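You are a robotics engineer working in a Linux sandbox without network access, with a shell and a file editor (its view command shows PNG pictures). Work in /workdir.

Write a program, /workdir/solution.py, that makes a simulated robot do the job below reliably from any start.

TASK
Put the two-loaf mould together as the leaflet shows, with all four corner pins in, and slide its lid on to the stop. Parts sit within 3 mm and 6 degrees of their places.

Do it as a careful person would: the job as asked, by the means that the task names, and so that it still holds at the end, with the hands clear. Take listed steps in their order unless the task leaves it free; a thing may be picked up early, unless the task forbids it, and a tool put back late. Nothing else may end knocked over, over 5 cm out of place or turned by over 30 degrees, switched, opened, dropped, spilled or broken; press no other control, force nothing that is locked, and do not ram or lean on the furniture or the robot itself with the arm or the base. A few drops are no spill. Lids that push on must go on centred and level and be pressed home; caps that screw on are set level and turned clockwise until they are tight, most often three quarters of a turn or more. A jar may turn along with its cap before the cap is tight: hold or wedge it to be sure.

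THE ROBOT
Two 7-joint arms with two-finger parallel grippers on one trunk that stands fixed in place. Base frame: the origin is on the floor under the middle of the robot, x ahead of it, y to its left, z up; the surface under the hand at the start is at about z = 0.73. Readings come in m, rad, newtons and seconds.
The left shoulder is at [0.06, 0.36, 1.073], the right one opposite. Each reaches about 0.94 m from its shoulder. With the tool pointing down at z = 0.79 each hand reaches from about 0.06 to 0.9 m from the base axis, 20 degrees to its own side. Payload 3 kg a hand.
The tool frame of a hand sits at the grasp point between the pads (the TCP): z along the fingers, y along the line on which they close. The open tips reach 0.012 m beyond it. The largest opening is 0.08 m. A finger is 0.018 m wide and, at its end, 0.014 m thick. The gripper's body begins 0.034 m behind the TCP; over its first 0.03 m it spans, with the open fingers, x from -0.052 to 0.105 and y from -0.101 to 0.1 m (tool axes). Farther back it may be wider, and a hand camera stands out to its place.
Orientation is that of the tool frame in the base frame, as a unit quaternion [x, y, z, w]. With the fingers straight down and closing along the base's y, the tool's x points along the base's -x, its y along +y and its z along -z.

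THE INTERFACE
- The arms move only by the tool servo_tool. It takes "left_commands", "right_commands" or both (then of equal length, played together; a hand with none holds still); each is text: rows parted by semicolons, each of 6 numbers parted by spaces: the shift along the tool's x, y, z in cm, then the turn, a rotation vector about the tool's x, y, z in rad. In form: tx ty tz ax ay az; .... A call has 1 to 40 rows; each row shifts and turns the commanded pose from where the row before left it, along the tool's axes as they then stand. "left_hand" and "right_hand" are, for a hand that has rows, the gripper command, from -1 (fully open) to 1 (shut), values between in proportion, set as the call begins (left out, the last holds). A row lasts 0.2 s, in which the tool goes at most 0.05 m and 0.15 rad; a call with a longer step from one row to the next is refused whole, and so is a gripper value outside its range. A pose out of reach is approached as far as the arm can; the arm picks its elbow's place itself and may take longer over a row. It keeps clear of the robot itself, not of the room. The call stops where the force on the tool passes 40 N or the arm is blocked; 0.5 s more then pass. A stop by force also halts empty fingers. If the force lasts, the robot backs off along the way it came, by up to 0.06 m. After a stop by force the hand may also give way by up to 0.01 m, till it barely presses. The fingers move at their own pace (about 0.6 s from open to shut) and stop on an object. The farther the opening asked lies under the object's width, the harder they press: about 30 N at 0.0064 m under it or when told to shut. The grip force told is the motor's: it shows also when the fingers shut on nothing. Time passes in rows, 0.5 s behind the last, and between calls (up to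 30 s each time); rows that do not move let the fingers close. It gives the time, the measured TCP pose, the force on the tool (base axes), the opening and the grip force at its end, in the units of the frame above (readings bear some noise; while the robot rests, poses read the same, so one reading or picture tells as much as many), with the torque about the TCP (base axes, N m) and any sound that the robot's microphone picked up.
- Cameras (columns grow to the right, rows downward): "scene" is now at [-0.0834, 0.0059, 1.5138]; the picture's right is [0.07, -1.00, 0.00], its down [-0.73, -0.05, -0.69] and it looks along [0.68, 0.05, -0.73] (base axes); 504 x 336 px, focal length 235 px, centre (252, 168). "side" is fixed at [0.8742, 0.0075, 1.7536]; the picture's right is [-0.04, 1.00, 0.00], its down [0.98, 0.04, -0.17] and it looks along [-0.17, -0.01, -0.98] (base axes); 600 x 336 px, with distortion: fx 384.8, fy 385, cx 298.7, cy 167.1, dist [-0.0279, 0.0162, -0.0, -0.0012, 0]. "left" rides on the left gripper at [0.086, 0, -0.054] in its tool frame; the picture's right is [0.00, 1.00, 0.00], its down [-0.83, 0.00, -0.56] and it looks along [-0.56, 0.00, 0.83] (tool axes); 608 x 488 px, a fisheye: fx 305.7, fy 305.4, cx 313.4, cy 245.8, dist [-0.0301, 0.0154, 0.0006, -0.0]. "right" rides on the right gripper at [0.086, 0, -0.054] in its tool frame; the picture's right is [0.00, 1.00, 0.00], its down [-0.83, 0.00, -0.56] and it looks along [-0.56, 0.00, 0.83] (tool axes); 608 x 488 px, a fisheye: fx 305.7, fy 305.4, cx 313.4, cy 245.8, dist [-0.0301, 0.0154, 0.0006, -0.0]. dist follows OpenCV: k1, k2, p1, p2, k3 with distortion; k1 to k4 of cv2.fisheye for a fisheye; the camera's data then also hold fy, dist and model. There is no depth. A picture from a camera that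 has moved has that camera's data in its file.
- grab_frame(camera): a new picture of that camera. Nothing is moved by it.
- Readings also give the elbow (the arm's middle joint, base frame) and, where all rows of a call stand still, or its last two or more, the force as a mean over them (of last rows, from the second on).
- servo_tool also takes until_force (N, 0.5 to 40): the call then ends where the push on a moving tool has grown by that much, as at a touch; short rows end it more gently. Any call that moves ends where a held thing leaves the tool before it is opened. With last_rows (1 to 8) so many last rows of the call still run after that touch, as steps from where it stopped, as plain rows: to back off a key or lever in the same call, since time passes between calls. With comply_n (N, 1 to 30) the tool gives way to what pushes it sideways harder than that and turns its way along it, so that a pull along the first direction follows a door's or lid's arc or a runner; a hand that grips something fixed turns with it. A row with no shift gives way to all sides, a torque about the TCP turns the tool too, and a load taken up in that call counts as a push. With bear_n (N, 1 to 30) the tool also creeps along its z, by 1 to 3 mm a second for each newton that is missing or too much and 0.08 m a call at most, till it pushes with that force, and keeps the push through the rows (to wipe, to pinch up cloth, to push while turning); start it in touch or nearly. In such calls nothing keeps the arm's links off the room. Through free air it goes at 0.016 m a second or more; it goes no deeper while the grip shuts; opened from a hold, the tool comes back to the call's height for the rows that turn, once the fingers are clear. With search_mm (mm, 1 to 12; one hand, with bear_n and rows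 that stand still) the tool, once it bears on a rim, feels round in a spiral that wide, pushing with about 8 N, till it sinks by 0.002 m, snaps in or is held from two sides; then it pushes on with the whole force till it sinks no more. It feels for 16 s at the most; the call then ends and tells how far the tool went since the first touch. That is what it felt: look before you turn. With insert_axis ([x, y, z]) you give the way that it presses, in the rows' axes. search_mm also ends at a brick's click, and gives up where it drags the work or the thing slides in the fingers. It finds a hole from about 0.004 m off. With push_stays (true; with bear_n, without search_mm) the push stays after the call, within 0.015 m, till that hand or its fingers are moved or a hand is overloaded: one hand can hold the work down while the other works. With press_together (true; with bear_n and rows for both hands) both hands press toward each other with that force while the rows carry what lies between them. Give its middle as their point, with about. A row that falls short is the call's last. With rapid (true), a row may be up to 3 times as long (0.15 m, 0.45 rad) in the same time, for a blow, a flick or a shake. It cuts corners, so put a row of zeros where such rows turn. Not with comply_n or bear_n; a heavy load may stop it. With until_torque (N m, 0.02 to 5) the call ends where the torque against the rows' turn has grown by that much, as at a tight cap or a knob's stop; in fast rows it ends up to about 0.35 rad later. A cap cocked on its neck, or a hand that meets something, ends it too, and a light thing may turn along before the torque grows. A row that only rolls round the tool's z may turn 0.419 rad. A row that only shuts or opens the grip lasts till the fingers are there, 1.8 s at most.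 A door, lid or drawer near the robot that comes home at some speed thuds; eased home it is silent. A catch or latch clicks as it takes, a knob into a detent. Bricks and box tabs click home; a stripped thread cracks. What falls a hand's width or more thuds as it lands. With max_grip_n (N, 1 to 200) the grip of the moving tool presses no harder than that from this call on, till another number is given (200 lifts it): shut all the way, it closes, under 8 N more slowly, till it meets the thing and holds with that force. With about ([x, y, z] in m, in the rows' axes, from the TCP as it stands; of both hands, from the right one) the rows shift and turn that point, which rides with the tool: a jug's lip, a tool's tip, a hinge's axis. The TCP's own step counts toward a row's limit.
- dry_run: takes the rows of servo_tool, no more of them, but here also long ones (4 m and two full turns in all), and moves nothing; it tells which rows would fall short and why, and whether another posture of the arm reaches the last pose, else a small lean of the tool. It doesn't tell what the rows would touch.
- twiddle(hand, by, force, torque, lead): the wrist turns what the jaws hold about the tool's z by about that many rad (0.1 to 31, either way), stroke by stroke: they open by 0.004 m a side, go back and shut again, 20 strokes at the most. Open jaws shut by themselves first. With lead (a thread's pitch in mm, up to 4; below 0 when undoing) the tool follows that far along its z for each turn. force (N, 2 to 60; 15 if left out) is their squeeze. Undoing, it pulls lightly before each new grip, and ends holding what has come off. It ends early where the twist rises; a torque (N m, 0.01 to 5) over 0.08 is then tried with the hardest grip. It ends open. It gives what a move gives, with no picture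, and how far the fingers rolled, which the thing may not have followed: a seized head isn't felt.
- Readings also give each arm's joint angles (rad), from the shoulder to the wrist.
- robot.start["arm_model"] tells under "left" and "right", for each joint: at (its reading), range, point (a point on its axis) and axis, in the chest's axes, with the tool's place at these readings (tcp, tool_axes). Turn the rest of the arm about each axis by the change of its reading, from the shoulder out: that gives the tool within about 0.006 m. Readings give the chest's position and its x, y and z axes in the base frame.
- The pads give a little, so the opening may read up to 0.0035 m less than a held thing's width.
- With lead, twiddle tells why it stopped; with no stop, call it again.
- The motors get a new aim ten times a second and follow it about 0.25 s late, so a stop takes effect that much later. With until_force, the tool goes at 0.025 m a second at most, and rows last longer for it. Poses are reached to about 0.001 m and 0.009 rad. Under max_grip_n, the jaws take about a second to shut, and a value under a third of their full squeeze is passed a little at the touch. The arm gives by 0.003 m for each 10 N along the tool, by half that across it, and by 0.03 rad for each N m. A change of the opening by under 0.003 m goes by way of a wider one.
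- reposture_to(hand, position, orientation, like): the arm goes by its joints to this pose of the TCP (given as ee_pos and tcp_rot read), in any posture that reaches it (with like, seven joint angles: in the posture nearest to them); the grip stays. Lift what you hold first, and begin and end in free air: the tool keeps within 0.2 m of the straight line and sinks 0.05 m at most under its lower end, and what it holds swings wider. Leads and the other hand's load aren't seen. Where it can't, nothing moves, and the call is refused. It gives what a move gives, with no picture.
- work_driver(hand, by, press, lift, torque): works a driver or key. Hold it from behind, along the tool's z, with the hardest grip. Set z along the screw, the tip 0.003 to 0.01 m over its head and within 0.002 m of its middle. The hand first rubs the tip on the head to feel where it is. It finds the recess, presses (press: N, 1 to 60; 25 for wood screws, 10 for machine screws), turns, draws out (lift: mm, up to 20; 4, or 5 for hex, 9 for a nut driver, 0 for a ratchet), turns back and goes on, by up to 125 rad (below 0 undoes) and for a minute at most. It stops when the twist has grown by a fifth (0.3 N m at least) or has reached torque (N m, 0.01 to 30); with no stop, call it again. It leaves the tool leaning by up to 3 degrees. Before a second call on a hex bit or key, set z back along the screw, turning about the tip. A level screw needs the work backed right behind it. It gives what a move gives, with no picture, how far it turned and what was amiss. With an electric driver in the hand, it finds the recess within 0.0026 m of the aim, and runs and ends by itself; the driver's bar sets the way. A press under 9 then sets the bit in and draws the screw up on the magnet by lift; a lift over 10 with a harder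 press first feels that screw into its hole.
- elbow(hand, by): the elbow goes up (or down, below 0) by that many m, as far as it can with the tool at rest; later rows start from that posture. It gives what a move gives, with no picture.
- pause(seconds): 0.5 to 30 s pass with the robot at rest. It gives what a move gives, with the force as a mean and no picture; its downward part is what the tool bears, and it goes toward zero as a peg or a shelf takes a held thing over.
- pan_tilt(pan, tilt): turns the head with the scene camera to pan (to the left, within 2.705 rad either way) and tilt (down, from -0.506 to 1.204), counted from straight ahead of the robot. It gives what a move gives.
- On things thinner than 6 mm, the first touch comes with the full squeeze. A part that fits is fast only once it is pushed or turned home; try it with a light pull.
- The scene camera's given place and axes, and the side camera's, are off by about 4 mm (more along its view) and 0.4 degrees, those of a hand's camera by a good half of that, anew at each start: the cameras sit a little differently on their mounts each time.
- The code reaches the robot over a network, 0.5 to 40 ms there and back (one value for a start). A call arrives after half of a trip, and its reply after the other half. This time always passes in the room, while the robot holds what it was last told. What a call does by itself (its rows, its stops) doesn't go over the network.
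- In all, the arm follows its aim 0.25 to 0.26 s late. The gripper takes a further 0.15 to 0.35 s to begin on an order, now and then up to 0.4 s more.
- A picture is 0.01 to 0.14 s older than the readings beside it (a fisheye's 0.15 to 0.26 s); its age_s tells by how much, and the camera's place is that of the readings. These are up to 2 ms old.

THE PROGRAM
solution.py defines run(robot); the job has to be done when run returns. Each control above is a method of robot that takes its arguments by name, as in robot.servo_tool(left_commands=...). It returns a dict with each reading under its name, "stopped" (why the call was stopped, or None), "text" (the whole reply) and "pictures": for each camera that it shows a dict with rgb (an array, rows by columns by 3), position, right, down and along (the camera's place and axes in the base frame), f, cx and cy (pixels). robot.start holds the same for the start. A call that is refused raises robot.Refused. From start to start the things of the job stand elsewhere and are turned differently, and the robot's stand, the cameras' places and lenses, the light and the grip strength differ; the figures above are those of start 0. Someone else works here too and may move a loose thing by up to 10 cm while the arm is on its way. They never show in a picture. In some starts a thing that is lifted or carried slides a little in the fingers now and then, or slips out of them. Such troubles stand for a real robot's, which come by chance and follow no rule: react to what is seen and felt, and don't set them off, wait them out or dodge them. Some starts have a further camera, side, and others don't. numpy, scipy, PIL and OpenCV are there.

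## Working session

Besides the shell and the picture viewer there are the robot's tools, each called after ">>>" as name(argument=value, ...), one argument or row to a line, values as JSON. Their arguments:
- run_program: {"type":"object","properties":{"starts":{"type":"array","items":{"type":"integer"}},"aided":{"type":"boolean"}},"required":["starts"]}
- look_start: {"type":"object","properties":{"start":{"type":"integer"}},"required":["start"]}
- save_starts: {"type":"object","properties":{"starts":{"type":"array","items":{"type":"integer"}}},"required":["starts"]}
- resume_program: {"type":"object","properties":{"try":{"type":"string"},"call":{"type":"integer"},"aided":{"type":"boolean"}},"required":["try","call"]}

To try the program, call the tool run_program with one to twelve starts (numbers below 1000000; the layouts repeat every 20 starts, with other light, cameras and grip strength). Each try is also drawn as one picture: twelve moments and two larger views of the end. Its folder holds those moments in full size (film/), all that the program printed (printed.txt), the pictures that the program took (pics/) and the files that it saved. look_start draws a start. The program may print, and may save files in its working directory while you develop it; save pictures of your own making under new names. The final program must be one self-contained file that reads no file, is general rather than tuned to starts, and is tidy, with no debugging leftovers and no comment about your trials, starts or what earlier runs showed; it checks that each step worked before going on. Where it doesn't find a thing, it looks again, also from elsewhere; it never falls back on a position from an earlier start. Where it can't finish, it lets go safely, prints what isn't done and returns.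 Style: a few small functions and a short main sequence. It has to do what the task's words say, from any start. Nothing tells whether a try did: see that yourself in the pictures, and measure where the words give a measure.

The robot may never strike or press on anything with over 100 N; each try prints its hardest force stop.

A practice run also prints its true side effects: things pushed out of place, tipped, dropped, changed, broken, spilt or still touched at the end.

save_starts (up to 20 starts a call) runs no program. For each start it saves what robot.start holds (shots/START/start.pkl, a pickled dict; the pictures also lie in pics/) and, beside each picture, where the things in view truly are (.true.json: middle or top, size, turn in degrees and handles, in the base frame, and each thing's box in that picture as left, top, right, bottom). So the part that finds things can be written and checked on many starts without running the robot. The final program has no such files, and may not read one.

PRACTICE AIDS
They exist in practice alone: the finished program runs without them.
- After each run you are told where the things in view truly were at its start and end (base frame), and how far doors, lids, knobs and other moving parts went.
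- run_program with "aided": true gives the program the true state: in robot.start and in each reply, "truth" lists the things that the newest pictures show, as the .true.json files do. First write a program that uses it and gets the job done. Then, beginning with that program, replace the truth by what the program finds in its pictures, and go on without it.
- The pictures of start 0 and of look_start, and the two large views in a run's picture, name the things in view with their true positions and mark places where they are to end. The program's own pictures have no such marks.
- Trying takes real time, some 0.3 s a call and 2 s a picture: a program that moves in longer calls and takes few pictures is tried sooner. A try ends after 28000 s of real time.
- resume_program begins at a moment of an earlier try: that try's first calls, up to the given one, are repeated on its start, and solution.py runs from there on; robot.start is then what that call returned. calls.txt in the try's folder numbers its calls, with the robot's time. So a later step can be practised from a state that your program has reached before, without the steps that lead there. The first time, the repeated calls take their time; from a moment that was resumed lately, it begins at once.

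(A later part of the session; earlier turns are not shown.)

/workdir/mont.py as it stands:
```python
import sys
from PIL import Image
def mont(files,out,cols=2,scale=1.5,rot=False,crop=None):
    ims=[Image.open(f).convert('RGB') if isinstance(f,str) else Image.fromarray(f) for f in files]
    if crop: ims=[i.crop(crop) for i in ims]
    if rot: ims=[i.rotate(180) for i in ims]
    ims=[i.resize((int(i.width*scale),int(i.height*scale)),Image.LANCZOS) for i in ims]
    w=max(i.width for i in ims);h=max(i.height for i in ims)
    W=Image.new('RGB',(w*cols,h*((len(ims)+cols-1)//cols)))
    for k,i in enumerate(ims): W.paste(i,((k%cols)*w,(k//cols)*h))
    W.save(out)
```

```bash
cd /workdir; cat src/a_geom.py src/b_shapes.py src/c_vision.py
```

```text
"""Assembles the two-loaf mould and slides its lid on. Lengths are in mm, angles in degrees."""
import cv2
import numpy as np
from scipy.spatial.transform import Rotation

TABLE = 730.0
HANDS = ('left', 'right')
UP = np.array([0.0, 0.0, 1.0])


# ---------------------------------------------------------------- poses

def frame(x=0.0, y=0.0, z=0.0, yaw=0.0, pitch=0.0, roll=0.0):
    pose = np.eye(4)
    pose[:3, :3] = Rotation.from_euler('ZYX', [yaw, pitch, roll], degrees=True).as_matrix()
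    pose[:3, 3] = x, y, z
    return pose


def twist(step):
    """Pose of a small shift (mm) and rotation vector (degrees)."""
    pose = np.eye(4)
    pose[:3, :3] = cv2.Rodrigues(np.radians(step[3:]))[0]
    pose[:3, 3] = step[:3]
    return pose


def untwist(pose):
    return np.r_[pose[:3, 3], Rotation.from_matrix(pose[:3, :3]).as_rotvec(degrees=True)]


def inv(pose):
    return np.linalg.inv(pose)


def carry(pose, points):
    return np.asarray(points, float) @ pose[:3, :3].T + pose[:3, 3]


def shifted(pose, by):
    pose = pose.copy()
    pose[:3, 3] += by
    return pose


def yaw_of(pose):
    return np.degrees(np.arctan2(pose[1, 0], pose[0, 0]))


def wrap(angle, period=360.0):
    return (angle + period / 2) % period - period / 2


# ---------------------------------------------------------------- shapes

def box(x0, x1, y0, y1, z0, z1):
    return [[min(x0, x1), min(y0, y1), min(z0, z1)], [max(x0, x1), max(y0, y1), max(z0, z1)]]


def inside(boxes, points):
    points = points[:, None]
    return ((points > boxes[:, 0]) & (points < boxes[:, 1])).all(2).any(1)


def box_edges(boxes, spacing):
    """Samples of the outer edges of a union of boxes: point, tangent, two face normals, dark side."""
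    axes, rows = np.eye(3), []
    for low, high in boxes:
        for k in range(3):
            i, j, length = (k + 1) % 3, (k + 2) % 3, high[k] - low[k]
            count = int(np.ceil(length / spacing))
            for a in (-1, 1):
                for b in (-1, 1):
                    for t in (np.arange(count) + 0.5) / count:
                        point = (low + high + (high - low) * (a * axes[i] + b * axes[j])) / 2
                        point[k] = low[k] + t * length
                        rows.append([point, axes[k], a * axes[i], b * axes[j], np.zeros(3)])
    rows = np.array(rows)
    step = 0.3 * (rows[:, 2] - rows[:, 3])
    return rows[~inside(boxes, rows[:, 0] + step) & ~inside(boxes, rows[:, 0] - step)]


def rim(points, outward):
    """Samples of the rim of a dark opening in a level face."""
    return np.array([[p, np.cross(UP, o), UP, UP, -np.asarray(o, float)] for p, o in zip(points, outward)])


def hole(x, y, z, radius):
    outward = [(np.cos(a), np.sin(a), 0) for a in np.arange(8) * np.pi / 4]
    return rim((x, y, z) + radius * np.array(outward), outward)


def slot(x, y, z, half_x, half_y):
    def spread(half):
        return np.linspace(2.5 - half, half - 2.5, int(half / 4) + 1)
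    return np.concatenate(
        [rim([(x + t, y + s * half_y, z)], [(0, s, 0)]) for s in (-1, 1) for t in spread(half_x)]
        + [rim([(x + s * half_x, y + t, z)], [(s, 0, 0)]) for s in (-1, 1) for t in spread(half_y)])


def rod(radius, z0, z1):
    """Samples of an upright round rod, of which only the outline shows."""
    def outward(angle):
        return np.array([np.cos(angle), np.sin(angle), 0])
    half = np.pi / 16
    return np.array([[radius * outward(a) + z * UP, UP, outward(a - half), outward(a + half), 0 * UP]
                     for a in np.arange(16) * 2 * half for z in np.arange(z0, z1, 2.0)])


def collar(radius, z, face):
    """Samples of the round edge of a rod's upper (face 1) or lower (face -1) end."""
    outward = [np.array([np.cos(a), np.sin(a), 0]) for a in np.arange(20) * np.pi / 10]
    return np.array([[radius * o + z * UP, np.cross(UP, o), o, face * UP, 0 * UP] for o in outward])


def border(start, end, dark):
    """Samples of a straight border with its dark side toward dark."""
    along = np.subtract(end, start) / np.linalg.norm(np.subtract(end, start))
    return np.array([[point, along, UP, UP, dark] for point in np.linspace(start, end, 6)])


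class Shape:
    """A rigid body as boxes, with the edges by which it is found in a picture."""

    def __init__(self, boxes, extra=(), spacing=8.0):
        self.boxes = np.array(boxes, float)
        self.edges = np.concatenate([box_edges(self.boxes, spacing), *extra] if spacing else extra)


BOTH = (-1, 1)
BASE = Shape([box(-131, 131, -56, 56, -16, -0.3)],
             [slot(0, 44 * s, -0.7, 81.3, 2.7) for s in BOTH] + [slot(100 * s, 0, -0.7, 2.7, 20.7) for s in BOTH]
             + [hole(117.2 * s, 34 * t, -0.7, 3.8) for s in BOTH for t in BOTH])
SIDE = Shape([box(-104, 104, -2, 2, 0, 70), box(-80.3, 80.3, -2, 2, -10, 0), box(-99, 99, -8.7, -2, 67.2, 70)]
             + [box(102.8 * s, 128 * s, -2, 19, 0, 14) for s in BOTH]
             + [box(2.5 * s, 5.5 * s, 2, 7, 0, 65) for s in BOTH],
             [hole(117.2 * s, 10, 14, 4.4) for s in BOTH], spacing=6)
END = Shape([box(-41.5, 41.5, -2, 2, 0, 70), box(-19, 19, -2, 2, -10, 0), box(-41.5, 41.5, -28, -2, 14.8, 28)],
            [hole(34 * s, -17.2, 28, 4.2) for s in BOTH], spacing=4)
DIVIDER = Shape([box(-41, 41, -2, 2, 0, 68)], spacing=4)
LID = Shape([box(-107.5, 107.5, -57.5, 57.5, 0, 3), box(104.5, 107.5, -54.5, 54.5, -7, 0),
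             box(-21.3, 21.3, -8.6, 8.6, 3, 25.5)]
            + [box(-107.5, 107.5, 54.5 * s, 57.5 * s, -8, 0) for s in BOTH], spacing=6)
PIN = Shape([box(-5.5, 5.5, -5.5, 5.5, 0, 28), box(-2, 2, -2, 2, -38, 0)],
            [rod(7.8, 2, 27), collar(7.7, 29, 1), collar(7.7, 0.3, -1), rod(3, -32, -1)], spacing=None)
PADS = Shape([], [border((-9, 49.1 * s, -7.5), (-9, 49.4 * s, 3.5), (0, -s, 0)) for s in BOTH]
             + [border((-7.5, 49.2 * s, 5.4), (7.5, 49.2 * s, 5.4), (0, -s, 0)) for s in BOTH]
             + [border((9, 41.5 * s, 6.1), (9, 47 * s, 6.1), (-1, 0, 0)) for s in BOTH]
             + [border((-9, 41.5 * s, -9.2), (-9, 47 * s, -9.2), (0, 0, 1)) for s in BOTH], spacing=None)
RACK = Shape([box(-145, 145, -77.5, 77.5, 0, 15)])
BLOCK = Shape([box(-89.7, 89.7, -29.7, 29.7, 0, 44.8)])


# ---------------------------------------------------------------- pictures

class Body:
    """A thing with its pose in the frame of what bears it: another body, a hand (by name) or the room (None)."""

    def __init__(self, name, shape=None, pose=None, bearer=None, seat=None):
        self.name, self.shape, self.pose, self.bearer, self.seat = name, shape, pose, bearer, seat

    def place(self, tools=None):
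        if self.bearer is None:
            return self.pose
        return (tools[self.bearer] if self.bearer in HANDS else self.bearer.place(tools)) @ self.pose

    def known(self):
        return self.bearer.known() if isinstance(self.bearer, Body) else self.pose is not None


def hand_boxes(opening):
    """The gripper in its upright frame: body, front block, wrist and fingers; the camera comes last."""
    gap = opening / 2
    return np.array([box(-33, 33, -103, 103, 34, 100), box(30, 53, -16, 16, 36, 80), box(-50, 50, -50, 50, 100, 260)]
                    + [box(-10, 10, s * (gap - 1), s * (gap + 16), -13, 10) for s in BOTH]
                    + [box(-12, 12, s * (gap + 8), s * (gap + 28), 10, 36) for s in BOTH]
                    + [box(-106, -30, -14, 14, 42, 85)], float)


def blocked(boxes, eye, points):
    """Whether the boxes hide the points from the eye."""
    with np.errstate(divide='ignore', invalid='ignore'):
        t = (boxes[None] - eye) / (points - eye)[:, None, None]
    near, far = t.min(2).max(2), t.max(2).min(2)
    return ((near < far) & (far > 0) & (near < 1)).any(1)


def camera_pose(picture):
    pose = frame(*np.array(picture['position']) * 1000)
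    pose[:3, :3] = Rotation.from_matrix(np.column_stack([picture[k] for k in ('right', 'down', 'along')])).as_matrix()
    return pose


class View:
    """A picture of a hand camera, with the state of the hands when it was taken."""

    def __init__(self, hand, picture, mount, tools, openings):
        self.hand, self.mount, self.tools, self.openings = hand, mount, tools, openings
        self.focal = np.array([picture['f'], picture['fy']])
        self.centre = np.array([picture['cx'], picture['cy']])
        self.dist = picture['dist']
        self.rgb = cv2.GaussianBlur(picture['rgb'].astype(np.float32), (0, 0), 0.7)

    @property
    def pose(self):
        return self.mount.place(self.tools)

    def project(self, points):
        q = carry(inv(self.pose), points)
        radius = np.hypot(q[..., 0], q[..., 1]) + 1e-9
        angle = np.arctan2(radius, q[..., 2])
        square, (k1, k2, k3, k4) = angle * angle, self.dist
        bent = angle * (1 + square * (k1 + square * (k2 + square * (k3 + square * k4))))
        return q[..., :2] * (bent / radius)[..., None] * self.focal + self.centre

    def framed(self, pixels):
        size = np.array(self.rgb.shape[1::-1])
        return (((pixels > 5) & (pixels < size - 6)).all(-1)
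                & (np.linalg.norm((pixels - self.centre) / self.focal, axis=-1) < 1.02))

    def sample(self, pixels):
        flat = pixels.reshape(len(pixels), -1, 2).astype(np.float32)
        return cv2.remap(self.rgb, flat, None, cv2.INTER_CUBIC).reshape(*pixels.shape[:-1], 3)

    def sees(self, points, bodies, anywhere=False):
        """Which points are hidden by no body and, unless anywhere, lie in the picture and behind no hand."""
        eye, seen = self.pose[:3, 3], points[:, 2] > TABLE - 1
        solids = [(b.place(self.tools), b.shape.boxes) for b in bodies if b.known()]
        if not anywhere:
            solids += [(self.tools[h], hand_boxes(self.openings[h])[:-1 if h == self.hand else None]) for h in HANDS]
            seen &= self.framed(self.project(points))
        for pose, boxes in solids:
            seen[seen] = ~blocked(boxes, carry(inv(pose), eye), carry(inv(pose), points[seen]))
        return seen

    def edges(self, body, bodies, anywhere=False):
        """The body's edge samples that this picture shows."""
        pose, edges = body.place(self.tools), body.shape.edges
        if body.shape is PADS:
            return edges
        sight = carry(inv(pose), self.pose[:3, 3]) - edges[:, 0]
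        sight /= np.linalg.norm(sight, axis=1)[:, None]
        faces = np.einsum('nki,ni->nk', edges[:, 2:4], sight)
        smooth = abs((edges[:, 2] * edges[:, 3]).sum(1) - 0.9) < 0.09
        facing = np.where(smooth, faces.prod(1) < 0, faces.max(1) > 0.05)
        across = abs((edges[:, 1] * sight).sum(1)) < 0.97
        lifted = edges[:, 0] + 0.2 * (edges[:, 2] + edges[:, 3]) + 0.8 * edges[:, 4].any(1)[:, None] * UP
        return edges[facing & across & self.sees(carry(pose, lifted), bodies, anywhere)]

    def crossings(self, pose, edges):
        """Pixels of edge samples, their normals (a pixel or 0.5 mm long), and whether those point to a dark side."""
        points = carry(pose, edges[:, 0])
        pixels = self.project(points)
        length = np.maximum(0.5 * self.focal[0] / np.linalg.norm(points - self.pose[:3, 3], axis=1), 1)
        along = self.project(carry(pose, edges[:, 0] + 0.1 * edges[:, 1])) - pixels
        normals = along[:, ::-1] * (-1, 1) / (np.linalg.norm(along, axis=1)[:, None] + 1e-9)
        dark = np.sign(((self.project(carry(pose, edges[:, 0] + 0.1 * edges[:, 4])) - pixels) * normals).sum(1))
        return pixels, normals * np.where(dark < 0, -length, length)[:, None], dark != 0

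    def contrast(self, pixels, normals, dark, reach):
        """Offsets along the normals, and the picture's edge strength at each of them."""
        offsets = np.arange(-reach - 1, reach + 1.01, 0.5)
        line = pixels[:, None] + offsets[:, None] * normals[:, None]
        along = normals[:, None, ::-1] * (1, -1)
        colours = sum(self.sample(line + k * along) for k in (-1, 0, 1)) / 3
        drop = colours[:, :-2] - colours[:, 2:]
        strength = np.where(dark[:, None], np.maximum(drop.mean(2), 0), np.sqrt((drop ** 2).mean(2)))
        return offsets[1:-1], strength

    def match(self, pose, edges, reach):
        """For each edge sample the picture's edge nearby: its pixel, the normal and a weight."""
        pixels, normals, dark = self.crossings(pose, edges)
        offsets, strength = self.contrast(pixels, normals, dark, reach)
        before, here, after = strength[:, :-2], strength[:, 1:-1], strength[:, 2:]
        merit = np.sqrt(here) * ((here >= before) & (here > after)) / (1 + (offsets[1:-1] / reach) ** 2)
        best = np.arange(len(pixels)), merit.argmax(1)
        before, here, after = before[best], here[best], after[best]
        fine = 0.25 * (after - before) / np.maximum(2 * here - before - after, 1e-6)
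        weight = np.clip((here - 1.5) / 5, 0, 1) * (merit[best] > 0)
        pixels = pixels + (offsets[1:-1][best[1]] + np.clip(fine, -0.3, 0.3))[:, None] * normals
        return pixels, normals / (normals ** 2).sum(1)[:, None], weight


def fit(views, targets, bodies, slack, reaches=(5, 3, 2, 2)):
    """Moves the bodies (or camera mounts) in slack, each within its six tolerances, till the targets' edges
    lie on the pictures' edges. Returns the share of the lengthwise or other edges that then agree, whichever is less."""
    free = [(body, axis, value) for body, values in slack.items() for axis, value in enumerate(values) if value]
    origin = {body: body.pose for body in slack}
    firmness = np.array([1 / value for _, _, value in free])
    x = np.zeros(len(free))

    def misses(x):
        steps = {body: np.zeros(6) for body in slack}
        for (body, axis, _), value in zip(free, x):
            steps[body][axis] = value
        for body in slack:
            body.pose = origin[body] @ twist(steps[body])
        return np.concatenate([((view.project(carry(body.place(view.tools), edges[:, 0])) - pixels) * normals).sum(1)
                               for view, body, edges, pixels, normals, _ in matches])

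    for reach in reaches:
        shown = [(view, body, view.edges(body, bodies)) for view in views for body in targets]
        matches = [(view, body, edges, *view.match(body.place(view.tools), edges, reach))
                   for view, body, edges in shown if len(edges)]
        if not matches:
            return 0.0
        weight = np.concatenate([match[-1] for match in matches])
        miss = misses(x)
        slope = np.array([(misses(x + 0.01 * e) - miss) / 0.01 for e in np.eye(len(x))]).reshape(len(x), len(miss)).T
        step = np.zeros(len(x))
        for scale in reach * np.array([1, 0.5, 0.35, 0.25, 0.25, 0.25]):
            trust = slope.T * weight / (1 + ((miss + slope @ step) / scale) ** 2) ** 2
            step = np.linalg.solve(trust @ slope + np.diag(firmness ** 2), -trust @ miss - firmness ** 2 * x)
        x = x + step
        miss = misses(x)
    agrees = (abs(miss) < 1.2) & (weight > 0.1)
    main = inv(targets[0].place(views[0].tools))
    along = np.concatenate([edges[:, 1] @ (main @ body.place(view.tools))[0, :3] for view, body, edges, *_ in matches])
    lengthwise, overall = abs(along) > 0.9, agrees.sum() / max(len(miss), 30)
    return min((agrees[kind].sum() + 5 * overall) / (kind.sum() + 5) for kind in (lengthwise, ~lengthwise))


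def grain(view, xs, ys, z):
    """The picture's edges as if they lay level at height z: per cell, their direction with the angle doubled."""
    pixels = view.project(np.stack(np.broadcast_arrays(xs[:, None], ys[None], z), -1))
    flat = np.log(np.maximum(view.sample(pixels), 0) + 25)
    gx, gy = (cv2.Sobel(flat, -1, *axis) / 8 for axis in ((0, 1), (1, 0)))
    field = np.stack([(gx * gx - gy * gy).mean(2), (2 * gx * gy).mean(2)], -1)
    field /= ((gx * gx + gy * gy).mean(2) + 0.025 ** 2)[..., None]
    return cv2.GaussianBlur(field * view.framed(pixels)[..., None], (0, 0), 0.7)


def sweep(view, body, group, area, poses, count=4, cell=3.0):
    """The likeliest places of a body with all it bears, turned as in one of the poses, anywhere in the area."""
    (x0, x1, y0, y1), margin = area, 56
    xs, ys = (np.arange(low - margin * cell, high + margin * cell, cell) for low, high in ((x0, x1), (y0, y1)))
    size, fields, found, before = (len(xs) - 2 * margin, len(ys) - 2 * margin), {}, [], body.pose
    for pose in poses:
        middle = np.array([(x0 + x1) / 2, (y0 + y1) / 2, 0])
        body.pose = shifted(pose, middle)
        total, samples = np.zeros(size, np.float32), 0
        for member in group:
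            place, edges = member.place(), view.edges(member, group, anywhere=True)
            along = edges[:, 1] @ place[:3, :3].T
            level = np.flatnonzero(abs(along[:, 2]) < 0.3)[::max(len(edges) // 80, 1)]
            for (x, y, z), (u, v, _) in zip(carry(place, edges[level, 0]) - middle, along[level]):
                z = 4 * round(z / 4)
                if z not in fields:
                    fields[z] = np.moveaxis(grain(view, xs, ys, z), -1, 0).astype(np.float32, order='C')
                i, j = margin + round(x / cell), margin + round(y / cell)
                window = fields[z][:, i:i + size[0], j:j + size[1]]
                total += np.float32(v * v - u * u) * window[0] - np.float32(2 * u * v) * window[1]
            samples += len(level)
        i, j = np.unravel_index(total.argmax(), size)
        found.append((total[i, j] / max(samples, 1), shifted(pose, (x0 + i * cell, y0 + j * cell, 0))))
    body.pose, best = before, []
    for _, pose in sorted(found, key=lambda entry: -entry[0]):
        if all(np.linalg.norm(untwist(inv(other) @ pose)) > 8 for other in best):
            best.append(pose)
    return best[:count]
```

```bash
cd /workdir; cat src/d_rig.py src/e_bench.py src/f_job.py hooks.py build.sh p.sh
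```

```text
# ---------------------------------------------------------------- the robot

FLIP = np.diag([-1.0, 1.0, -1.0, 1.0])       # from a hand's upright frame (z up, camera at -x) to its tool frame
WRIST_MIDDLE = {'left': -70, 'right': 60}    # the yaw in the middle of each wrist's range
SHOULDERS = {'left': (60, 360, 1073), 'right': (60, -360, 1073)}
PARKED = {'left': frame(470, 400, 990), 'right': frame(470, -420, 990)}


def hand_at(x, y, z, yaw=0.0, lean=0.0):
    return frame(x, y, z, yaw, -lean)


def coordinates(hand, pose):
    yaw, pitch, roll = Rotation.from_matrix(pose[:3, :3]).as_euler('ZYX', degrees=True)
    return np.r_[pose[:3, 3], WRIST_MIDDLE[hand] + wrap(yaw - WRIST_MIDDLE[hand]), pitch, roll]


def overreach(hand, pose):
    """How much farther than the arm comfortably stretches its wrist would be from the shoulder."""
    x, y, z = carry(inv(pose), SHOULDERS[hand])
    return np.hypot(np.hypot(x, y) - 88, z - 210) - 707


class Rig:
    """The robot: moves its hands to poses, keeps the readings and takes pictures."""

    def __init__(self, robot):
        self.robot, self.state = robot, robot.start
        self.aim = self.tools()
        self.mounts = {hand: Body('camera', None, inv(self.aim[hand]) @ camera_pose(self.state['pictures'][hand]), hand)
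                       for hand in HANDS}
        self.settled = True

    def tool(self, hand):
        pose = frame(*np.array(self.state[hand + '_ee_pos']) * 1000)
        pose[:3, :3] = Rotation.from_quat(self.state[hand + '_tcp_rot']).as_matrix()
        return pose @ FLIP

    def tools(self):
        return {hand: self.tool(hand) for hand in HANDS}

    def opening(self, hand):
        return self.state[hand + '_width'] * 1000

    def force(self, hand):
        return np.array(self.state[hand + '_wrist_force'])

    def settle(self):
        if not self.settled:
            self.state, self.settled = self.robot.pause(seconds=0.8), True

    def look(self, hand):
        self.settle()
        picture = self.robot.grab_frame(camera=hand)['pictures'][hand]
        return View(hand, picture, self.mounts[hand], self.tools(), {h: self.opening(h) for h in HANDS})

    def move(self, hand, *goals, step=46.0, opening=None, rest=0, **options):
        """Leads the aim through the goals in rows of at most step mm. False if the robot stopped on the way."""
        path = [self.aim[hand]]
        for goal in goals:
            start, end = coordinates(hand, path[-1]), coordinates(hand, goal)
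            count = int(max(np.linalg.norm((end - start)[:3]) / step, np.linalg.norm((end - start)[3:]) / 8.2)) + 1
            path += [frame(*c) for c in np.linspace(start, end, count + 1)[1:]]
        path += [path[-1]] * rest
        if opening is not None:
            options[hand + '_hand'] = 1 - opening / 40
        self.settled = False
        for first in range(0, len(path) - 1, 40):
            piece = path[first:first + 41]
            rows = [untwist(FLIP @ inv(a) @ b @ FLIP) * np.repeat([0.1, np.pi / 180], 3) for a, b in zip(piece, piece[1:])]
            options[hand + '_commands'] = ';'.join(' '.join(f'{v:.5f}' for v in row) for row in rows)
            self.state = self.robot.servo_tool(**options)
            self.aim[hand] = self.tool(hand) if self.state['stopped'] or 'bear_n' in options else piece[-1]
            if self.state['stopped']:
                return False
        return True

    def travel(self, hand, *goals, **options):
        """A move through free air, after which the aim is reckoned anew from where the hand is."""
        arrived = self.move(hand, *goals, **options)
        self.aim[hand] = self.aim[hand] @ twist(untwist(inv(self.aim[hand]) @ self.tool(hand)) / 2)
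        return arrived

    def grip(self, hand, opening, **options):
        return self.move(hand, opening=opening, rest=1, **options)


# ---------------------------------------------------------------- the things on the table

ON_TABLE = (15, 15, 0, 0, 0, 8)              # tolerances of a fit: shifts along and turns about a thing's own axes
IN_HOLDER = (1.5, 1, 1, 0.7, 0.7, 0.5)
IN_FINGERS = (4, 0.3, 4, 0.2, 3, 0.2)


class Trouble(Exception):
    """A step did not work out."""


class Bench:
    """The robot and what it knows of the things on the table."""

    def __init__(self, robot):
        self.rig = Rig(robot)
        self.base, self.rack, self.block = Body('base', BASE), Body('rack', RACK), Body('pin holder', BLOCK)
        self.lid = Body('lid', LID, seat=frame(0, 0, 70))
        self.sides = [Body('near side', SIDE, frame(0, 56, 15.6), self.rack, frame(0, -44)),
                      Body('far side', SIDE, frame(0, 12, 15.6), self.rack, frame(0, 44, 0, 180))]
        self.ends = [Body('left end', END, frame(-94, -40, 15.6), self.rack, frame(-100, 0, 0, -90)),
                     Body('right end', END, frame(94, -40, 15.6), self.rack, frame(100, 0, 0, 90))]
        self.pins = [Body(f'pin {k + 1}', PIN, frame(45 * k - 67.5, 0, 45), self.block, frame(117.2 * s, 34 * t, 28, 180))
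                     for k, (s, t) in enumerate([(-1, 1), (-1, -1), (1, 1), (1, -1)])]
        self.divider = Body('divider', DIVIDER, frame(0, -45, 5), self.rack, frame(0, 0, 0, 90))
        self.parts = [*self.sides, *self.ends, *self.pins, self.divider, self.lid]
        self.bodies = [self.base, self.rack, self.block, *self.parts]

    def group(self, *bearers):
        """The bodies with all that they bear."""
        return [body for body in self.bodies if body in bearers or body.bearer in bearers]

    def refine(self, view, body, slack=ON_TABLE, reaches=(5, 3, 2, 2)):
        return fit([view], self.group(body), self.bodies, {body: slack}, reaches)

    def search(self, view, body, around, span):
        """Looks for a thing on the table within span of a pose and 45 degrees of its turn. True if it is found."""
        x, y, z = around[:3, 3]
        area = max(x - span, 560), x + span, max(y - span, -385), y + span
        before, tried = body.pose, []
        turns = [frame(0, 0, z, yaw_of(around) + turn) for turn in np.arange(-45, 46, 2.5)]
        for body.pose in sweep(view, body, self.group(body), area, turns):
            tried.append((self.refine(view, body), body.pose))
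        share, body.pose = max(tried, key=lambda entry: entry[0])
        if share < 0.55:
            body.pose = before
        return share >= 0.55

    def spot(self, view, body):
        """Brings the pose of a thing on the table up to date. False if the picture does not show it."""
        before = body.pose
        if self.refine(view, body) > 0.55:
            return True
        body.pose = before
        return self.search(view, body, before, 120)


# ---------------------------------------------------------------- the steps

TRAVEL = 900.0      # the height of the fingers at which what they carry clears everything


def hop(rig, hand, goal, **options):
    """Goes up, over and down to the goal."""
    here = rig.aim[hand]
    if np.linalg.norm((goal - here)[:2, 3]) < 12 and abs(wrap(yaw_of(goal) - yaw_of(here))) < 10:
        path = [goal]
    else:
        path = [shifted(pose, (TRAVEL - pose[2, 3]) * UP) for pose in (here, goal) if pose[2, 3] < TRAVEL] + [goal]
    if not rig.travel(hand, *path, **options):
        raise Trouble(f'the {hand} hand was stopped on its way')


def leaning(hand, grasp, places):
    """The grasp with the smallest lean about the fingers' line at which the hand reaches it at all the places."""
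    grasps = [grasp @ hand_at(0, 0, 0, 0, lean) for lean in sorted(range(-26, 27, 2), key=abs)]
    return min(grasps, key=lambda g: max(0, *(overreach(hand, place @ g) for place in places)))


def survey(bench, hand, station, guesses):
    rig = bench.rig
    hop(rig, hand, station, opening=80)
    view, mount, pads = rig.look(hand), rig.mounts[hand], Body('pads', PADS, np.eye(4), hand)
    print('pads', fit([view], [pads], [], {mount: (3, 3, 3, 0.05, 0.05, 0.05)}, (10, 7, 5, 3, 2)))
    for thing, guess in guesses.items():
        if not bench.search(view, thing, guess, 150):
            raise Trouble(f'the {thing.name} was not found')
    slack = {mount: (1, 1, 1, 0.15, 0.15, 0.15)} | {thing: ON_TABLE for thing in guesses}
    print('calibration', fit([view], [pads, *bench.group(*guesses)], bench.bodies, slack, (4, 3, 2)), untwist(mount.pose))


def locate(bench, hand, thing):
    view = bench.rig.look(hand)
    if not bench.spot(view, thing):
        raise Trouble(f'the {thing.name} was not found')
    return view


def pick(bench, hand, part, grasp, opening, width):
    rig = bench.rig
    holder = part.bearer or part
    for _ in range(4):
        hop(rig, hand, shifted(part.place() @ grasp, 60 * UP), opening=opening)
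        before = part.place()
        view = locate(bench, hand, holder)
        if np.linalg.norm((part.place() - before)[:3, 3]) < 8:
            break
    goal = part.place() @ grasp
    if not rig.move(hand, shifted(goal, 35 * UP), goal, step=5, until_force=8):
        raise Trouble(f'the fingers met something on their way to the {part.name}')
    rig.grip(hand, 0)
    if abs(rig.opening(hand) - width) > 2.5:
        raise Trouble(f'the {part.name} was missed')
    part.pose, part.bearer = inv(grasp), hand
    if not rig.move(hand, shifted(rig.aim[hand], 42 * UP), step=11):
        raise Trouble(f'the {part.name} did not come along')


def hold_over(bench, hand, part, way):
    """Brings the carried part to a pose over the base."""
    rig, base = bench.rig, bench.base
    for _ in range(3):
        hop(rig, hand, shifted(base.pose @ way @ inv(part.pose), 6 * UP))
        view = locate(bench, hand, base)
        share = bench.refine(view, part, IN_FINGERS if part.shape is not LID else (0.3, 3, 3, 2, 0.3, 0.5))
        miss = untwist(inv(base.pose @ way) @ part.place(rig.tools()))
        print('  held', share, untwist(part.pose), 'miss', miss)
        rig.aim[hand] = rig.tool(hand)
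        if share < 0.4:
            raise Trouble(f'the {part.name} is not seen in the hand')
        if np.linalg.norm(miss[:2]) < 3:
            return


def let_go(bench, hand, part, opening):
    rig = bench.rig
    rig.grip(hand, opening)
    rig.move(hand, shifted(rig.aim[hand], 60 * UP), step=15)


def install(bench, hand, part, grasp, opening, width, ways):
    rig, base = bench.rig, bench.base
    print('==', part.name)
    grasp = leaning(hand, grasp, [part.place(), base.pose @ part.seat])
    pick(bench, hand, part, grasp, opening, width)
    for _ in range(3):
        hold_over(bench, hand, part, part.seat @ ways[0])
        rig.move(hand, *[base.pose @ part.seat @ way @ inv(part.pose) for way in [*ways, frame(0, 0, -4)]], step=5, until_force=12)
        miss = untwist(inv(base.pose @ part.seat) @ part.place(rig.tools()))
        print('  seated', miss)
        if miss[2] < 2.5:
            break
        rig.move(hand, shifted(rig.aim[hand], (ways[0][2, 3] - miss[2]) * UP), step=10)
    else:
        raise Trouble(f'the {part.name} did not go in')
    part.pose, part.bearer = part.seat, base
    let_go(bench, hand, part, opening)
    view = locate(bench, hand, base)
    print('  check', bench.refine(view, part, IN_HOLDER), untwist(inv(part.seat) @ part.pose))
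    part.pose = part.seat


def corners(body):
    low, high = body.shape.boxes[0]
    return carry(body.pose, [(x, y, 0) for x in (low[0], high[0]) for y in (low[1], high[1])])


def draw_base(bench):
    rig, base, lid = bench.rig, bench.base, bench.lid
    left, right = corners(bench.rack)[:, 1].min() - 131, corners(bench.block)[:, 1].max() + 131
    y = max(min(left - 22, -30), min((left + right) / 2, right + 22))
    target, parking = frame(632, y, TABLE + 16, -90), frame(762, y, TABLE + 8, -90)
    grasp = leaning('left', frame(0, 0, 17.5, 90), [lid.pose, parking])
    pick(bench, 'left', lid, grasp, 62, 44)
    hop(rig, 'left', frame(660, 230, 850, -90) @ grasp)
    hook = hand_at(0, -30, 0, 90, 15)
    hop(rig, 'right', shifted(base.pose @ hook, 60 * UP), opening=60)
    locate(bench, 'right', base)
    rig.move('right', shifted(base.pose @ hook, 24 * UP), shifted(base.pose @ hook, 8 * UP), step=4, until_force=6)
    height = rig.tool('right')[2, 3] - base.pose[2, 3]
    hook = hand_at(0, -43, height - 6, 90, 15)
    rig.move('right', base.pose @ hand_at(0, -30, height - 5, 90, 15), base.pose @ hook, step=4)
    rig.move('right', target @ hook, step=12)
    rig.move('right', target @ hand_at(0, -41, height + 6, 90, 15), shifted(target @ hook, 70 * UP), step=25)
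    base.pose = target
    locate(bench, 'right', base)
    print('base', untwist(inv(target) @ base.pose))
    hop(rig, 'right', PARKED['right'])
    hop(rig, 'left', shifted(parking @ grasp, 12 * UP))
    rig.move('left', shifted(parking @ grasp, -5 * UP), step=4, until_force=8)
    lid.pose, lid.bearer = parking, None
    let_go(bench, 'left', lid, 62)


def slide_lid(bench):
    rig, base, lid, hand = bench.rig, bench.base, bench.lid, 'right'
    pick(bench, hand, lid, frame(0, 0, 17, -90), 62, 44)
    hold_over(bench, hand, lid, lid.seat @ frame(220, 0, 1))
    for x in (220, 205, 190, 150, 100, 50, 10, -5):
        if not rig.move(hand, base.pose @ lid.seat @ frame(x, 0, 1) @ inv(lid.pose), step=5, until_force=8):
            break
    print('  seated', untwist(inv(base.pose @ lid.seat) @ lid.place(rig.tools())))
    lid.pose, lid.bearer = lid.seat, base
    let_go(bench, hand, lid, 62)
    view = locate(bench, hand, base)
    print('  check', bench.refine(view, lid, IN_HOLDER), untwist(inv(lid.seat) @ lid.pose))


def run(robot):
    bench = Bench(robot)
    rig = bench.rig
    survey(bench, 'right', hand_at(690, -170, 980), {bench.base: frame(800, -80, TABLE + 16, -90), bench.lid: frame(700, -80, TABLE + 8, -90), bench.block: frame(750, -280, TABLE)})
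    hop(rig, 'right', PARKED['right'])
    survey(bench, 'left', hand_at(690, 140, 980), {bench.rack: frame(760, 170, TABLE)})
    draw_base(bench)
    for side, yaw in zip(bench.sides, (0, 180)):
        install(bench, 'left', side, frame(0, 2.5, 55, yaw), 30, 9, [frame(0, 0, 15)])
    for end, x in zip(bench.ends, (0, -18)):
        install(bench, 'left', end, frame(x, 0, 57, 180), 20, 4,
                [frame(0, 15, 74, 15), frame(0, 15, 63, 15), frame(0, 15, 62), frame(0, 2, 45), frame(0, 2, 16), frame(0, 0, 11)])
    hop(rig, 'left', PARKED['left'])
    for pin in bench.pins:
        install(bench, 'right', pin, frame(0, 0, 20), 32, 15.6, [frame(0, 0, 42)])
    hop(rig, 'right', PARKED['right'])
    install(bench, 'left', bench.divider, frame(0, 0, 55), 20, 4, [frame(0, 0, 74)])
    hop(rig, 'left', PARKED['left'])
    slide_lid(bench)
    hop(rig, 'right', PARKED['right'])


# ---- dev-only logging
import pickle as _pk, os as _os, time as _tm, traceback as _tb
_SHOTS=[];_B=[None];_N=[0];_T0=_tm.time();_TRUE={}
def _truth(t):
    if not t: return
    t=t['things'] if isinstance(t,dict) else t
    for x in t:
        p=np.array(x['centre'])*1000;L=_TRUE.setdefault(x['name'],[])
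        if not any(np.linalg.norm(p-q)<2.5 and abs(wrap(x['yaw']-y))<2 and abs(x['tilt']-tl)<2 for q,y,tl in L):
            if _N[0]>7 or L and x['name'].split()[-1] in('base','lid','holder'): print(f"      TRUE {x['name']} {p} yaw {x['yaw']} tilt {x['tilt']}")
            L.append((p,x['yaw'],x['tilt']))
def _wrap():
    mv,lk,bi,sp=Rig.move,Rig.look,Bench.__init__,Bench.spot
    def init(s,r): bi(s,r);_B[0]=s
    def move(s,h,*g,**k):
        ok=mv(s,h,*g,**k);r=s.state
        c=coordinates(h,s.tool(h));e=c-coordinates(h,g[-1] if g else s.aim[h])
        f=lambda a,n=1:' '.join(f'{v:.{n}f}' for v in a)
        snd=[l[:100] for l in r['text'].split('\n') if 'sound' in l or 'hear' in l]
        st=(r['stopped'] or '').replace('the force on the tool changed by as much as was asked','touch').split('; the commanded pose')[0][:200]
        print(f"  #{_N[0]} t{r['t']:.0f}/{_tm.time()-_T0:.0f} {h[0]} [{f(c)}] e[{f(e[:3])}|{f(e[3:])}] F[{f(s.force(h))}] T[{f(r[h+'_wrist_torque'],2)}] w{s.opening(h):.1f}",st,*snd)
        return ok
    def look(s,h):
        s.settle();rb=s.robot;got={}
        class P:
            def __getattr__(_,n): return getattr(rb,n)
            def grab_frame(_,**k): got['r']=rb.grab_frame(**k);return got['r']
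        s.robot=P()
        try: v=lk(s,h)
        finally: s.robot=rb
        v.index=len(_SHOTS);v.truth=got['r'].get('truth')
        _SHOTS.append(dict(cam=h,call=_N[0],pic=got['r']['pictures'][h],truth=v.truth,mount=s.mounts[h].pose.copy(),
            world=[(b.name,b.pose,getattr(b.bearer,'name',b.bearer)) for b in _B[0].bodies],r={k:x for k,x in s.state.items() if k not in('pictures','arm_model')}))
        print(f'  shot {v.index} {h} #{_N[0]}');_truth(v.truth)
        return v
    rf=Bench.refine
    def refine(s,v,b,*a,**k):
        p=b.pose;q=rf(s,v,b,*a,**k);print(f'    refine {b.name} {q:.2f}',untwist(inv(p)@b.pose),'->',untwist(b.pose)[[0,1,5]] if b.bearer is None else '');return q
    Rig.move,Rig.look,Bench.__init__,Bench.refine=move,look,init,refine
class _Count:
    def __init__(s,r): s._r=r;s.start=r.start;s.Refused=r.Refused
    def __getattr__(s,n):
        f=getattr(s._r,n)
        def g(**k): _N[0]+=1;return f(**k)
        return g
_wrap()
_run=run
def run(robot):
    np.set_printoptions(precision=2,suppress=True,linewidth=170)
    try: _run(_Count(robot))
    except Exception:
        print('EXC',_tb.format_exc())
        for h in HANDS:
            if _B[0].rig.tool(h)[2,3]<950: _B[0].rig.look(h)
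    finally:
        _pk.dump(_SHOTS,open('shots.pkl','wb'))
        print('\n'*3+' '*2500)
#!/bin/bash
# build.sh [final|dev|exp]
cd /workdir
case $1 in
final) cat src/*.py > solution.py;;
exp) cat src/*.py exp.py hooks.py > solution.py;;
*) cat src/*.py hooks.py > solution.py;;
esac
python3 -m py_compile solution.py
#!/bin/bash
# p.sh run [grep]
grep -v '^ *$' runs/$1*/printed.txt | cut -c1-210
```

```bash
cd /workdir; cat dev.py ms.py truth.py; ./p.sh 010_start0 | tail -40; ls runs/010_start0; ls -la --time-style=full-iso runs/010*/printed.txt
```

```text
import pickle,glob,sys,time
import numpy as np
np.set_printoptions(precision=2,suppress=True,linewidth=170)
for f in sorted(glob.glob('/workdir/src/*.py')): exec(compile(open(f).read(),f,'exec'))
from mont import mont
def tools_of(r):
    T={}
    for h in HANDS:
        T[h]=frame(*np.array(r[h+'_ee_pos'])*1000);T[h][:3,:3]=Rotation.from_quat(r[h+'_tcp_rot']).as_matrix()@np.diag([-1,1,-1])
    return T,{h:r[h+'_width']*1000 for h in HANDS}
def load_views(run):
    S=pickle.load(open(f'/workdir/runs/{run}/shots.pkl','rb'))
    N=frame(-85.8,0,54.2);N[:3,:3]=[[0,.8271,.5621],[1,0,0],[0,.5621,-.8271]];M={h:Body(h,None,N.copy(),h) for h in HANDS}
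    return S,M,[View(s['cam'],s['pic'],M[s['cam']],*tools_of(s['r'])) if s['cam'] in HANDS else None for s in S]
def overlay(v,targets,bodies,scale=1.6,gain=1.8,mag=6):
    im=cv2.resize(np.clip(v.rgb*gain,0,255).astype('u1'),None,fx=scale,fy=scale,interpolation=cv2.INTER_CUBIC)
    for b in targets:
        e=v.edges(b,bodies)
        if not len(e):continue
        P=b.place(v.tools);u=v.project(carry(P,e[:,0]));q,n,w=v.match(P,e,2)
        for a,c,k in zip(u,q,w):
            f=lambda p:tuple(((p+.5)*scale*16).astype(int).tolist())
            if k>0.1: cv2.line(im,f(a),f(a+(c-a)*mag),(255,0,0),1,cv2.LINE_AA,4)
            cv2.circle(im,f(a),14,(0,255,0) if k>0.1 else (255,0,255),-1,cv2.LINE_AA,4)
    return im
def desc(b): return np.r_[b.pose[:3,3],Rotation.from_matrix(b.pose[:3,:3]).as_euler('ZYX',degrees=True)]
def ortho(v,T,u,w,ur,wr,s,gain=1.5,grid=5):
    a=np.arange(ur[0],ur[1],1/s);b=np.arange(wr[1],wr[0],-1/s)
    p=a[None,:,None]*np.array(u)+b[:,None,None]*np.array(w)
    im=np.clip(v.sample(v.project(carry(T,p)))*gain,0,255).astype('u1').copy()
    for x in range(int(np.ceil(ur[0]/grid))*grid,int(ur[1]),grid):
        cv2.putText(im,str(x),(int((x-ur[0])*s),10),0,.35,(255,255,0))
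        for y in range(int(np.ceil(wr[0]/grid))*grid,int(wr[1]),grid): cv2.circle(im,(int((x-ur[0])*s),int((wr[1]-y)*s)),1,(0,255,0),-1)
    for y in range(int(np.ceil(wr[0]/grid))*grid,int(wr[1]),grid): cv2.putText(im,str(y),(0,int((wr[1]-y)*s)),0,.35,(255,255,0))
    return im
class _R: 
    def __init__(s,r,p): s.start=dict(r,pictures={h:p for h in HANDS})
def bench_at(S,i):
    """the Bench as it was when shot i was taken, and that view"""
    s=S[i];b=Bench(_R(s['r'],s['pic']));by={x.name:x for x in b.bodies}
    for n,p,br in s['world']: by[n].pose=p;by[n].bearer=by.get(br,br)
    b.rig.mounts[s['cam']].pose=s['mount'] if np.linalg.norm(s['mount'][:3,3])>50 else inv(tools_of(s['r'])[0][s['cam']])@camera_pose(s['pic'])@s['mount']
    return b,View(s['cam'],s['pic'],b.rig.mounts[s['cam']],*tools_of(s['r']))
def shots(run): return pickle.load(open(glob.glob(f'/workdir/runs/{run}*/shots.pkl')[0],'rb'))
import pickle,sys,numpy as np
from mont import mont
def ms(run,idx,out='v/a.png',cols=2,scale=1.5,gain=1.4,crop=None):
    s=pickle.load(open(f'runs/{run}/shots.pkl','rb'))
    mont([np.clip(s[i]['pic']['rgb']*float(gain),0,255).astype('u1') for i in idx],out,cols,scale,rot=True,crop=crop)
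import json,glob
def things(s):
    out=[]
    for f in sorted(glob.glob(f'shots/{s}/pics/*.true.json')):
        for t in json.load(open(f))['things']:
            if not any(o['name']==t['name'] and o['centre']==t['centre'] for o in out): out.append(t)
    return out
  #27 t55/127 l [762.8 -63.9 756.5 0.4 -14.0 -0.0] e[0.2 1.1 0.0|0.0 0.0 0.0] F[-0.3 -0.2 0.0] T[0.01 -0.01 -0.01] w61.8 
  #28 t57/129 l [761.9 -64.2 815.6 0.4 -13.9 -0.0] e[-0.7 0.8 -0.9|-0.0 0.1 0.0] F[-0.6 -0.7 -0.4] T[0.01 0.04 -0.01] w61.8 
== near side
  #29 t60/132 l [745.2 240.6 861.5 -6.7 -0.1 0.2] e[2.3 0.6 0.9|-0.3 -0.1 0.2] F[-0.2 0.1 0.1] T[-0.01 0.03 0.00] w29.6 
  shot 5 left #31
      TRUE black sliding lid [763. -64. 747.] yaw -90.0 tilt 0
      TRUE brass thumb nut [765. 480. 750.] yaw -90.0 tilt 0
    refine rack 0.69 [ 0.36  0.04  0.    0.    0.   -0.01] -> [736.79 181.82  -6.39]
  #32 t64/140 l [744.4 240.4 801.0 -6.7 -0.2 0.2] e[1.1 0.4 0.4|-0.3 -0.2 0.2] F[-0.9 0.8 -0.5] T[-0.03 -0.04 -0.03] w29.6 
  #33 t66/143 l [743.9 240.3 801.2 -6.7 -0.2 0.1] e[0.6 0.3 0.6|-0.3 -0.2 0.1] F[0.3 -1.0 -0.3] T[-0.05 -0.07 0.03] w8.9 
  #34 t67/148 l [743.3 241.1 841.8 -6.7 -0.1 0.2] e[-0.0 1.1 -0.8|-0.3 -0.1 0.2] F[-1.0 -0.2 -1.7] T[0.02 0.00 0.03] w8.9 
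  #35 t70/158 l [590.7 -69.6 823.3 -89.8 0.0 0.0] e[-0.2 1.1 1.3|0.0 0.0 0.0] F[-0.3 -0.1 -0.8] T[-0.01 -0.03 -0.03] w8.9 
  shot 6 left #37
      TRUE long mould side [593. -68. 798.] yaw -90.0 tilt 0
    refine base 0.79 [ 0.46 -0.69  0.    0.    0.   -0.01] -> [631.68 -71.05 -89.88]
    refine near side 0.51 [-0.9  -0.01  1.17 -0.02  0.63 -0.04] -> 
  held 0.512539184952978 [ -0.9   -2.51 -53.83  -0.02   0.63  -0.04] miss [-2.58  0.14  7.97 -0.1   0.55 -0.33]
  #38 t74/168 l [591.1 -69.7 805.9 -89.8 -0.9 -0.2] e[0.9 1.8 10.1|-0.0 -0.3 -0.3] F[1.0 2.9 -1.4] T[0.02 0.00 0.05] w8.9 stopped in row 6 (left hand): touch
  seated [-1.51  0.69  6.07 -0.26 -0.26 -0.  ]
  #39 t75/170 l [590.5 -71.0 813.9 -89.8 -0.4 0.2] e[-0.6 -1.3 -0.9|-0.0 0.5 0.5] F[0.0 -0.1 -3.1] T[0.00 0.02 0.01] w8.9 
  #40 t75/171 l [589.8 -73.1 820.2 -89.8 -0.4 0.2] e[-0.4 -1.6 -0.6|-0.0 0.2 0.2] F[0.1 -0.3 -1.6] T[-0.01 0.03 -0.02] w8.9 
  shot 7 left #42
      TRUE long mould side [592. -73. 795.] yaw -90.0 tilt 2
    refine base 0.79 [-0.08  0.46  0.    0.    0.   -0.04] -> [632.14 -70.97 -89.91]
    refine near side 0.38 [-0.49  0.05  0.52 -0.03  0.24  0.01] -> 
  held 0.37637362637362637 [ -1.39  -2.46 -53.3   -0.05   0.87  -0.03] miss [ 1.05 -0.58  5.88  0.19  0.46  0.04]
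EXC Traceback (most recent call last):
  File "solution.py", line 729, in run
    try: _run(_Count(robot))
         ~~~~^^^^^^^^^^^^^^^
  File "solution.py", line 666, in run
    install(bench, 'left', side, frame(0, 2.5, 55, yaw), 30, 9, [frame(0, 0, 15)])
    ~~~~~~~^^^^^^^^^^^^^^^^^^^^^^^^^^^^^^^^^^^^^^^^^^^^^^^^^^^^^^^^^^^^^^^^^^^^^^^
  File "solution.py", line 596, in install
    hold_over(bench, hand, part, part.seat @ ways[0])
    ~~~~~~~~~^^^^^^^^^^^^^^^^^^^^^^^^^^^^^^^^^^^^^^^^
  File "solution.py", line 579, in hold_over
    raise Trouble(f'the {part.name} is not seen in the hand')
<run_path>.Trouble: the near side is not seen in the hand
  shot 8 left #43
calls.txt
film
film.png
pics
printed.txt
shots.pkl
solution.py
-rw-r--r-- 1 agent agent  9515 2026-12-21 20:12:55.381322790 +0000 runs/010_start0/printed.txt
-rw-r--r-- 1 agent agent 17262 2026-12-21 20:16:23.465322790 +0000 runs/010_start3/printed.txt
-rw-r--r-- 1 agent agent 10948 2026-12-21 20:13:12.829322790 +0000 runs/010_start4/printed.txt
```

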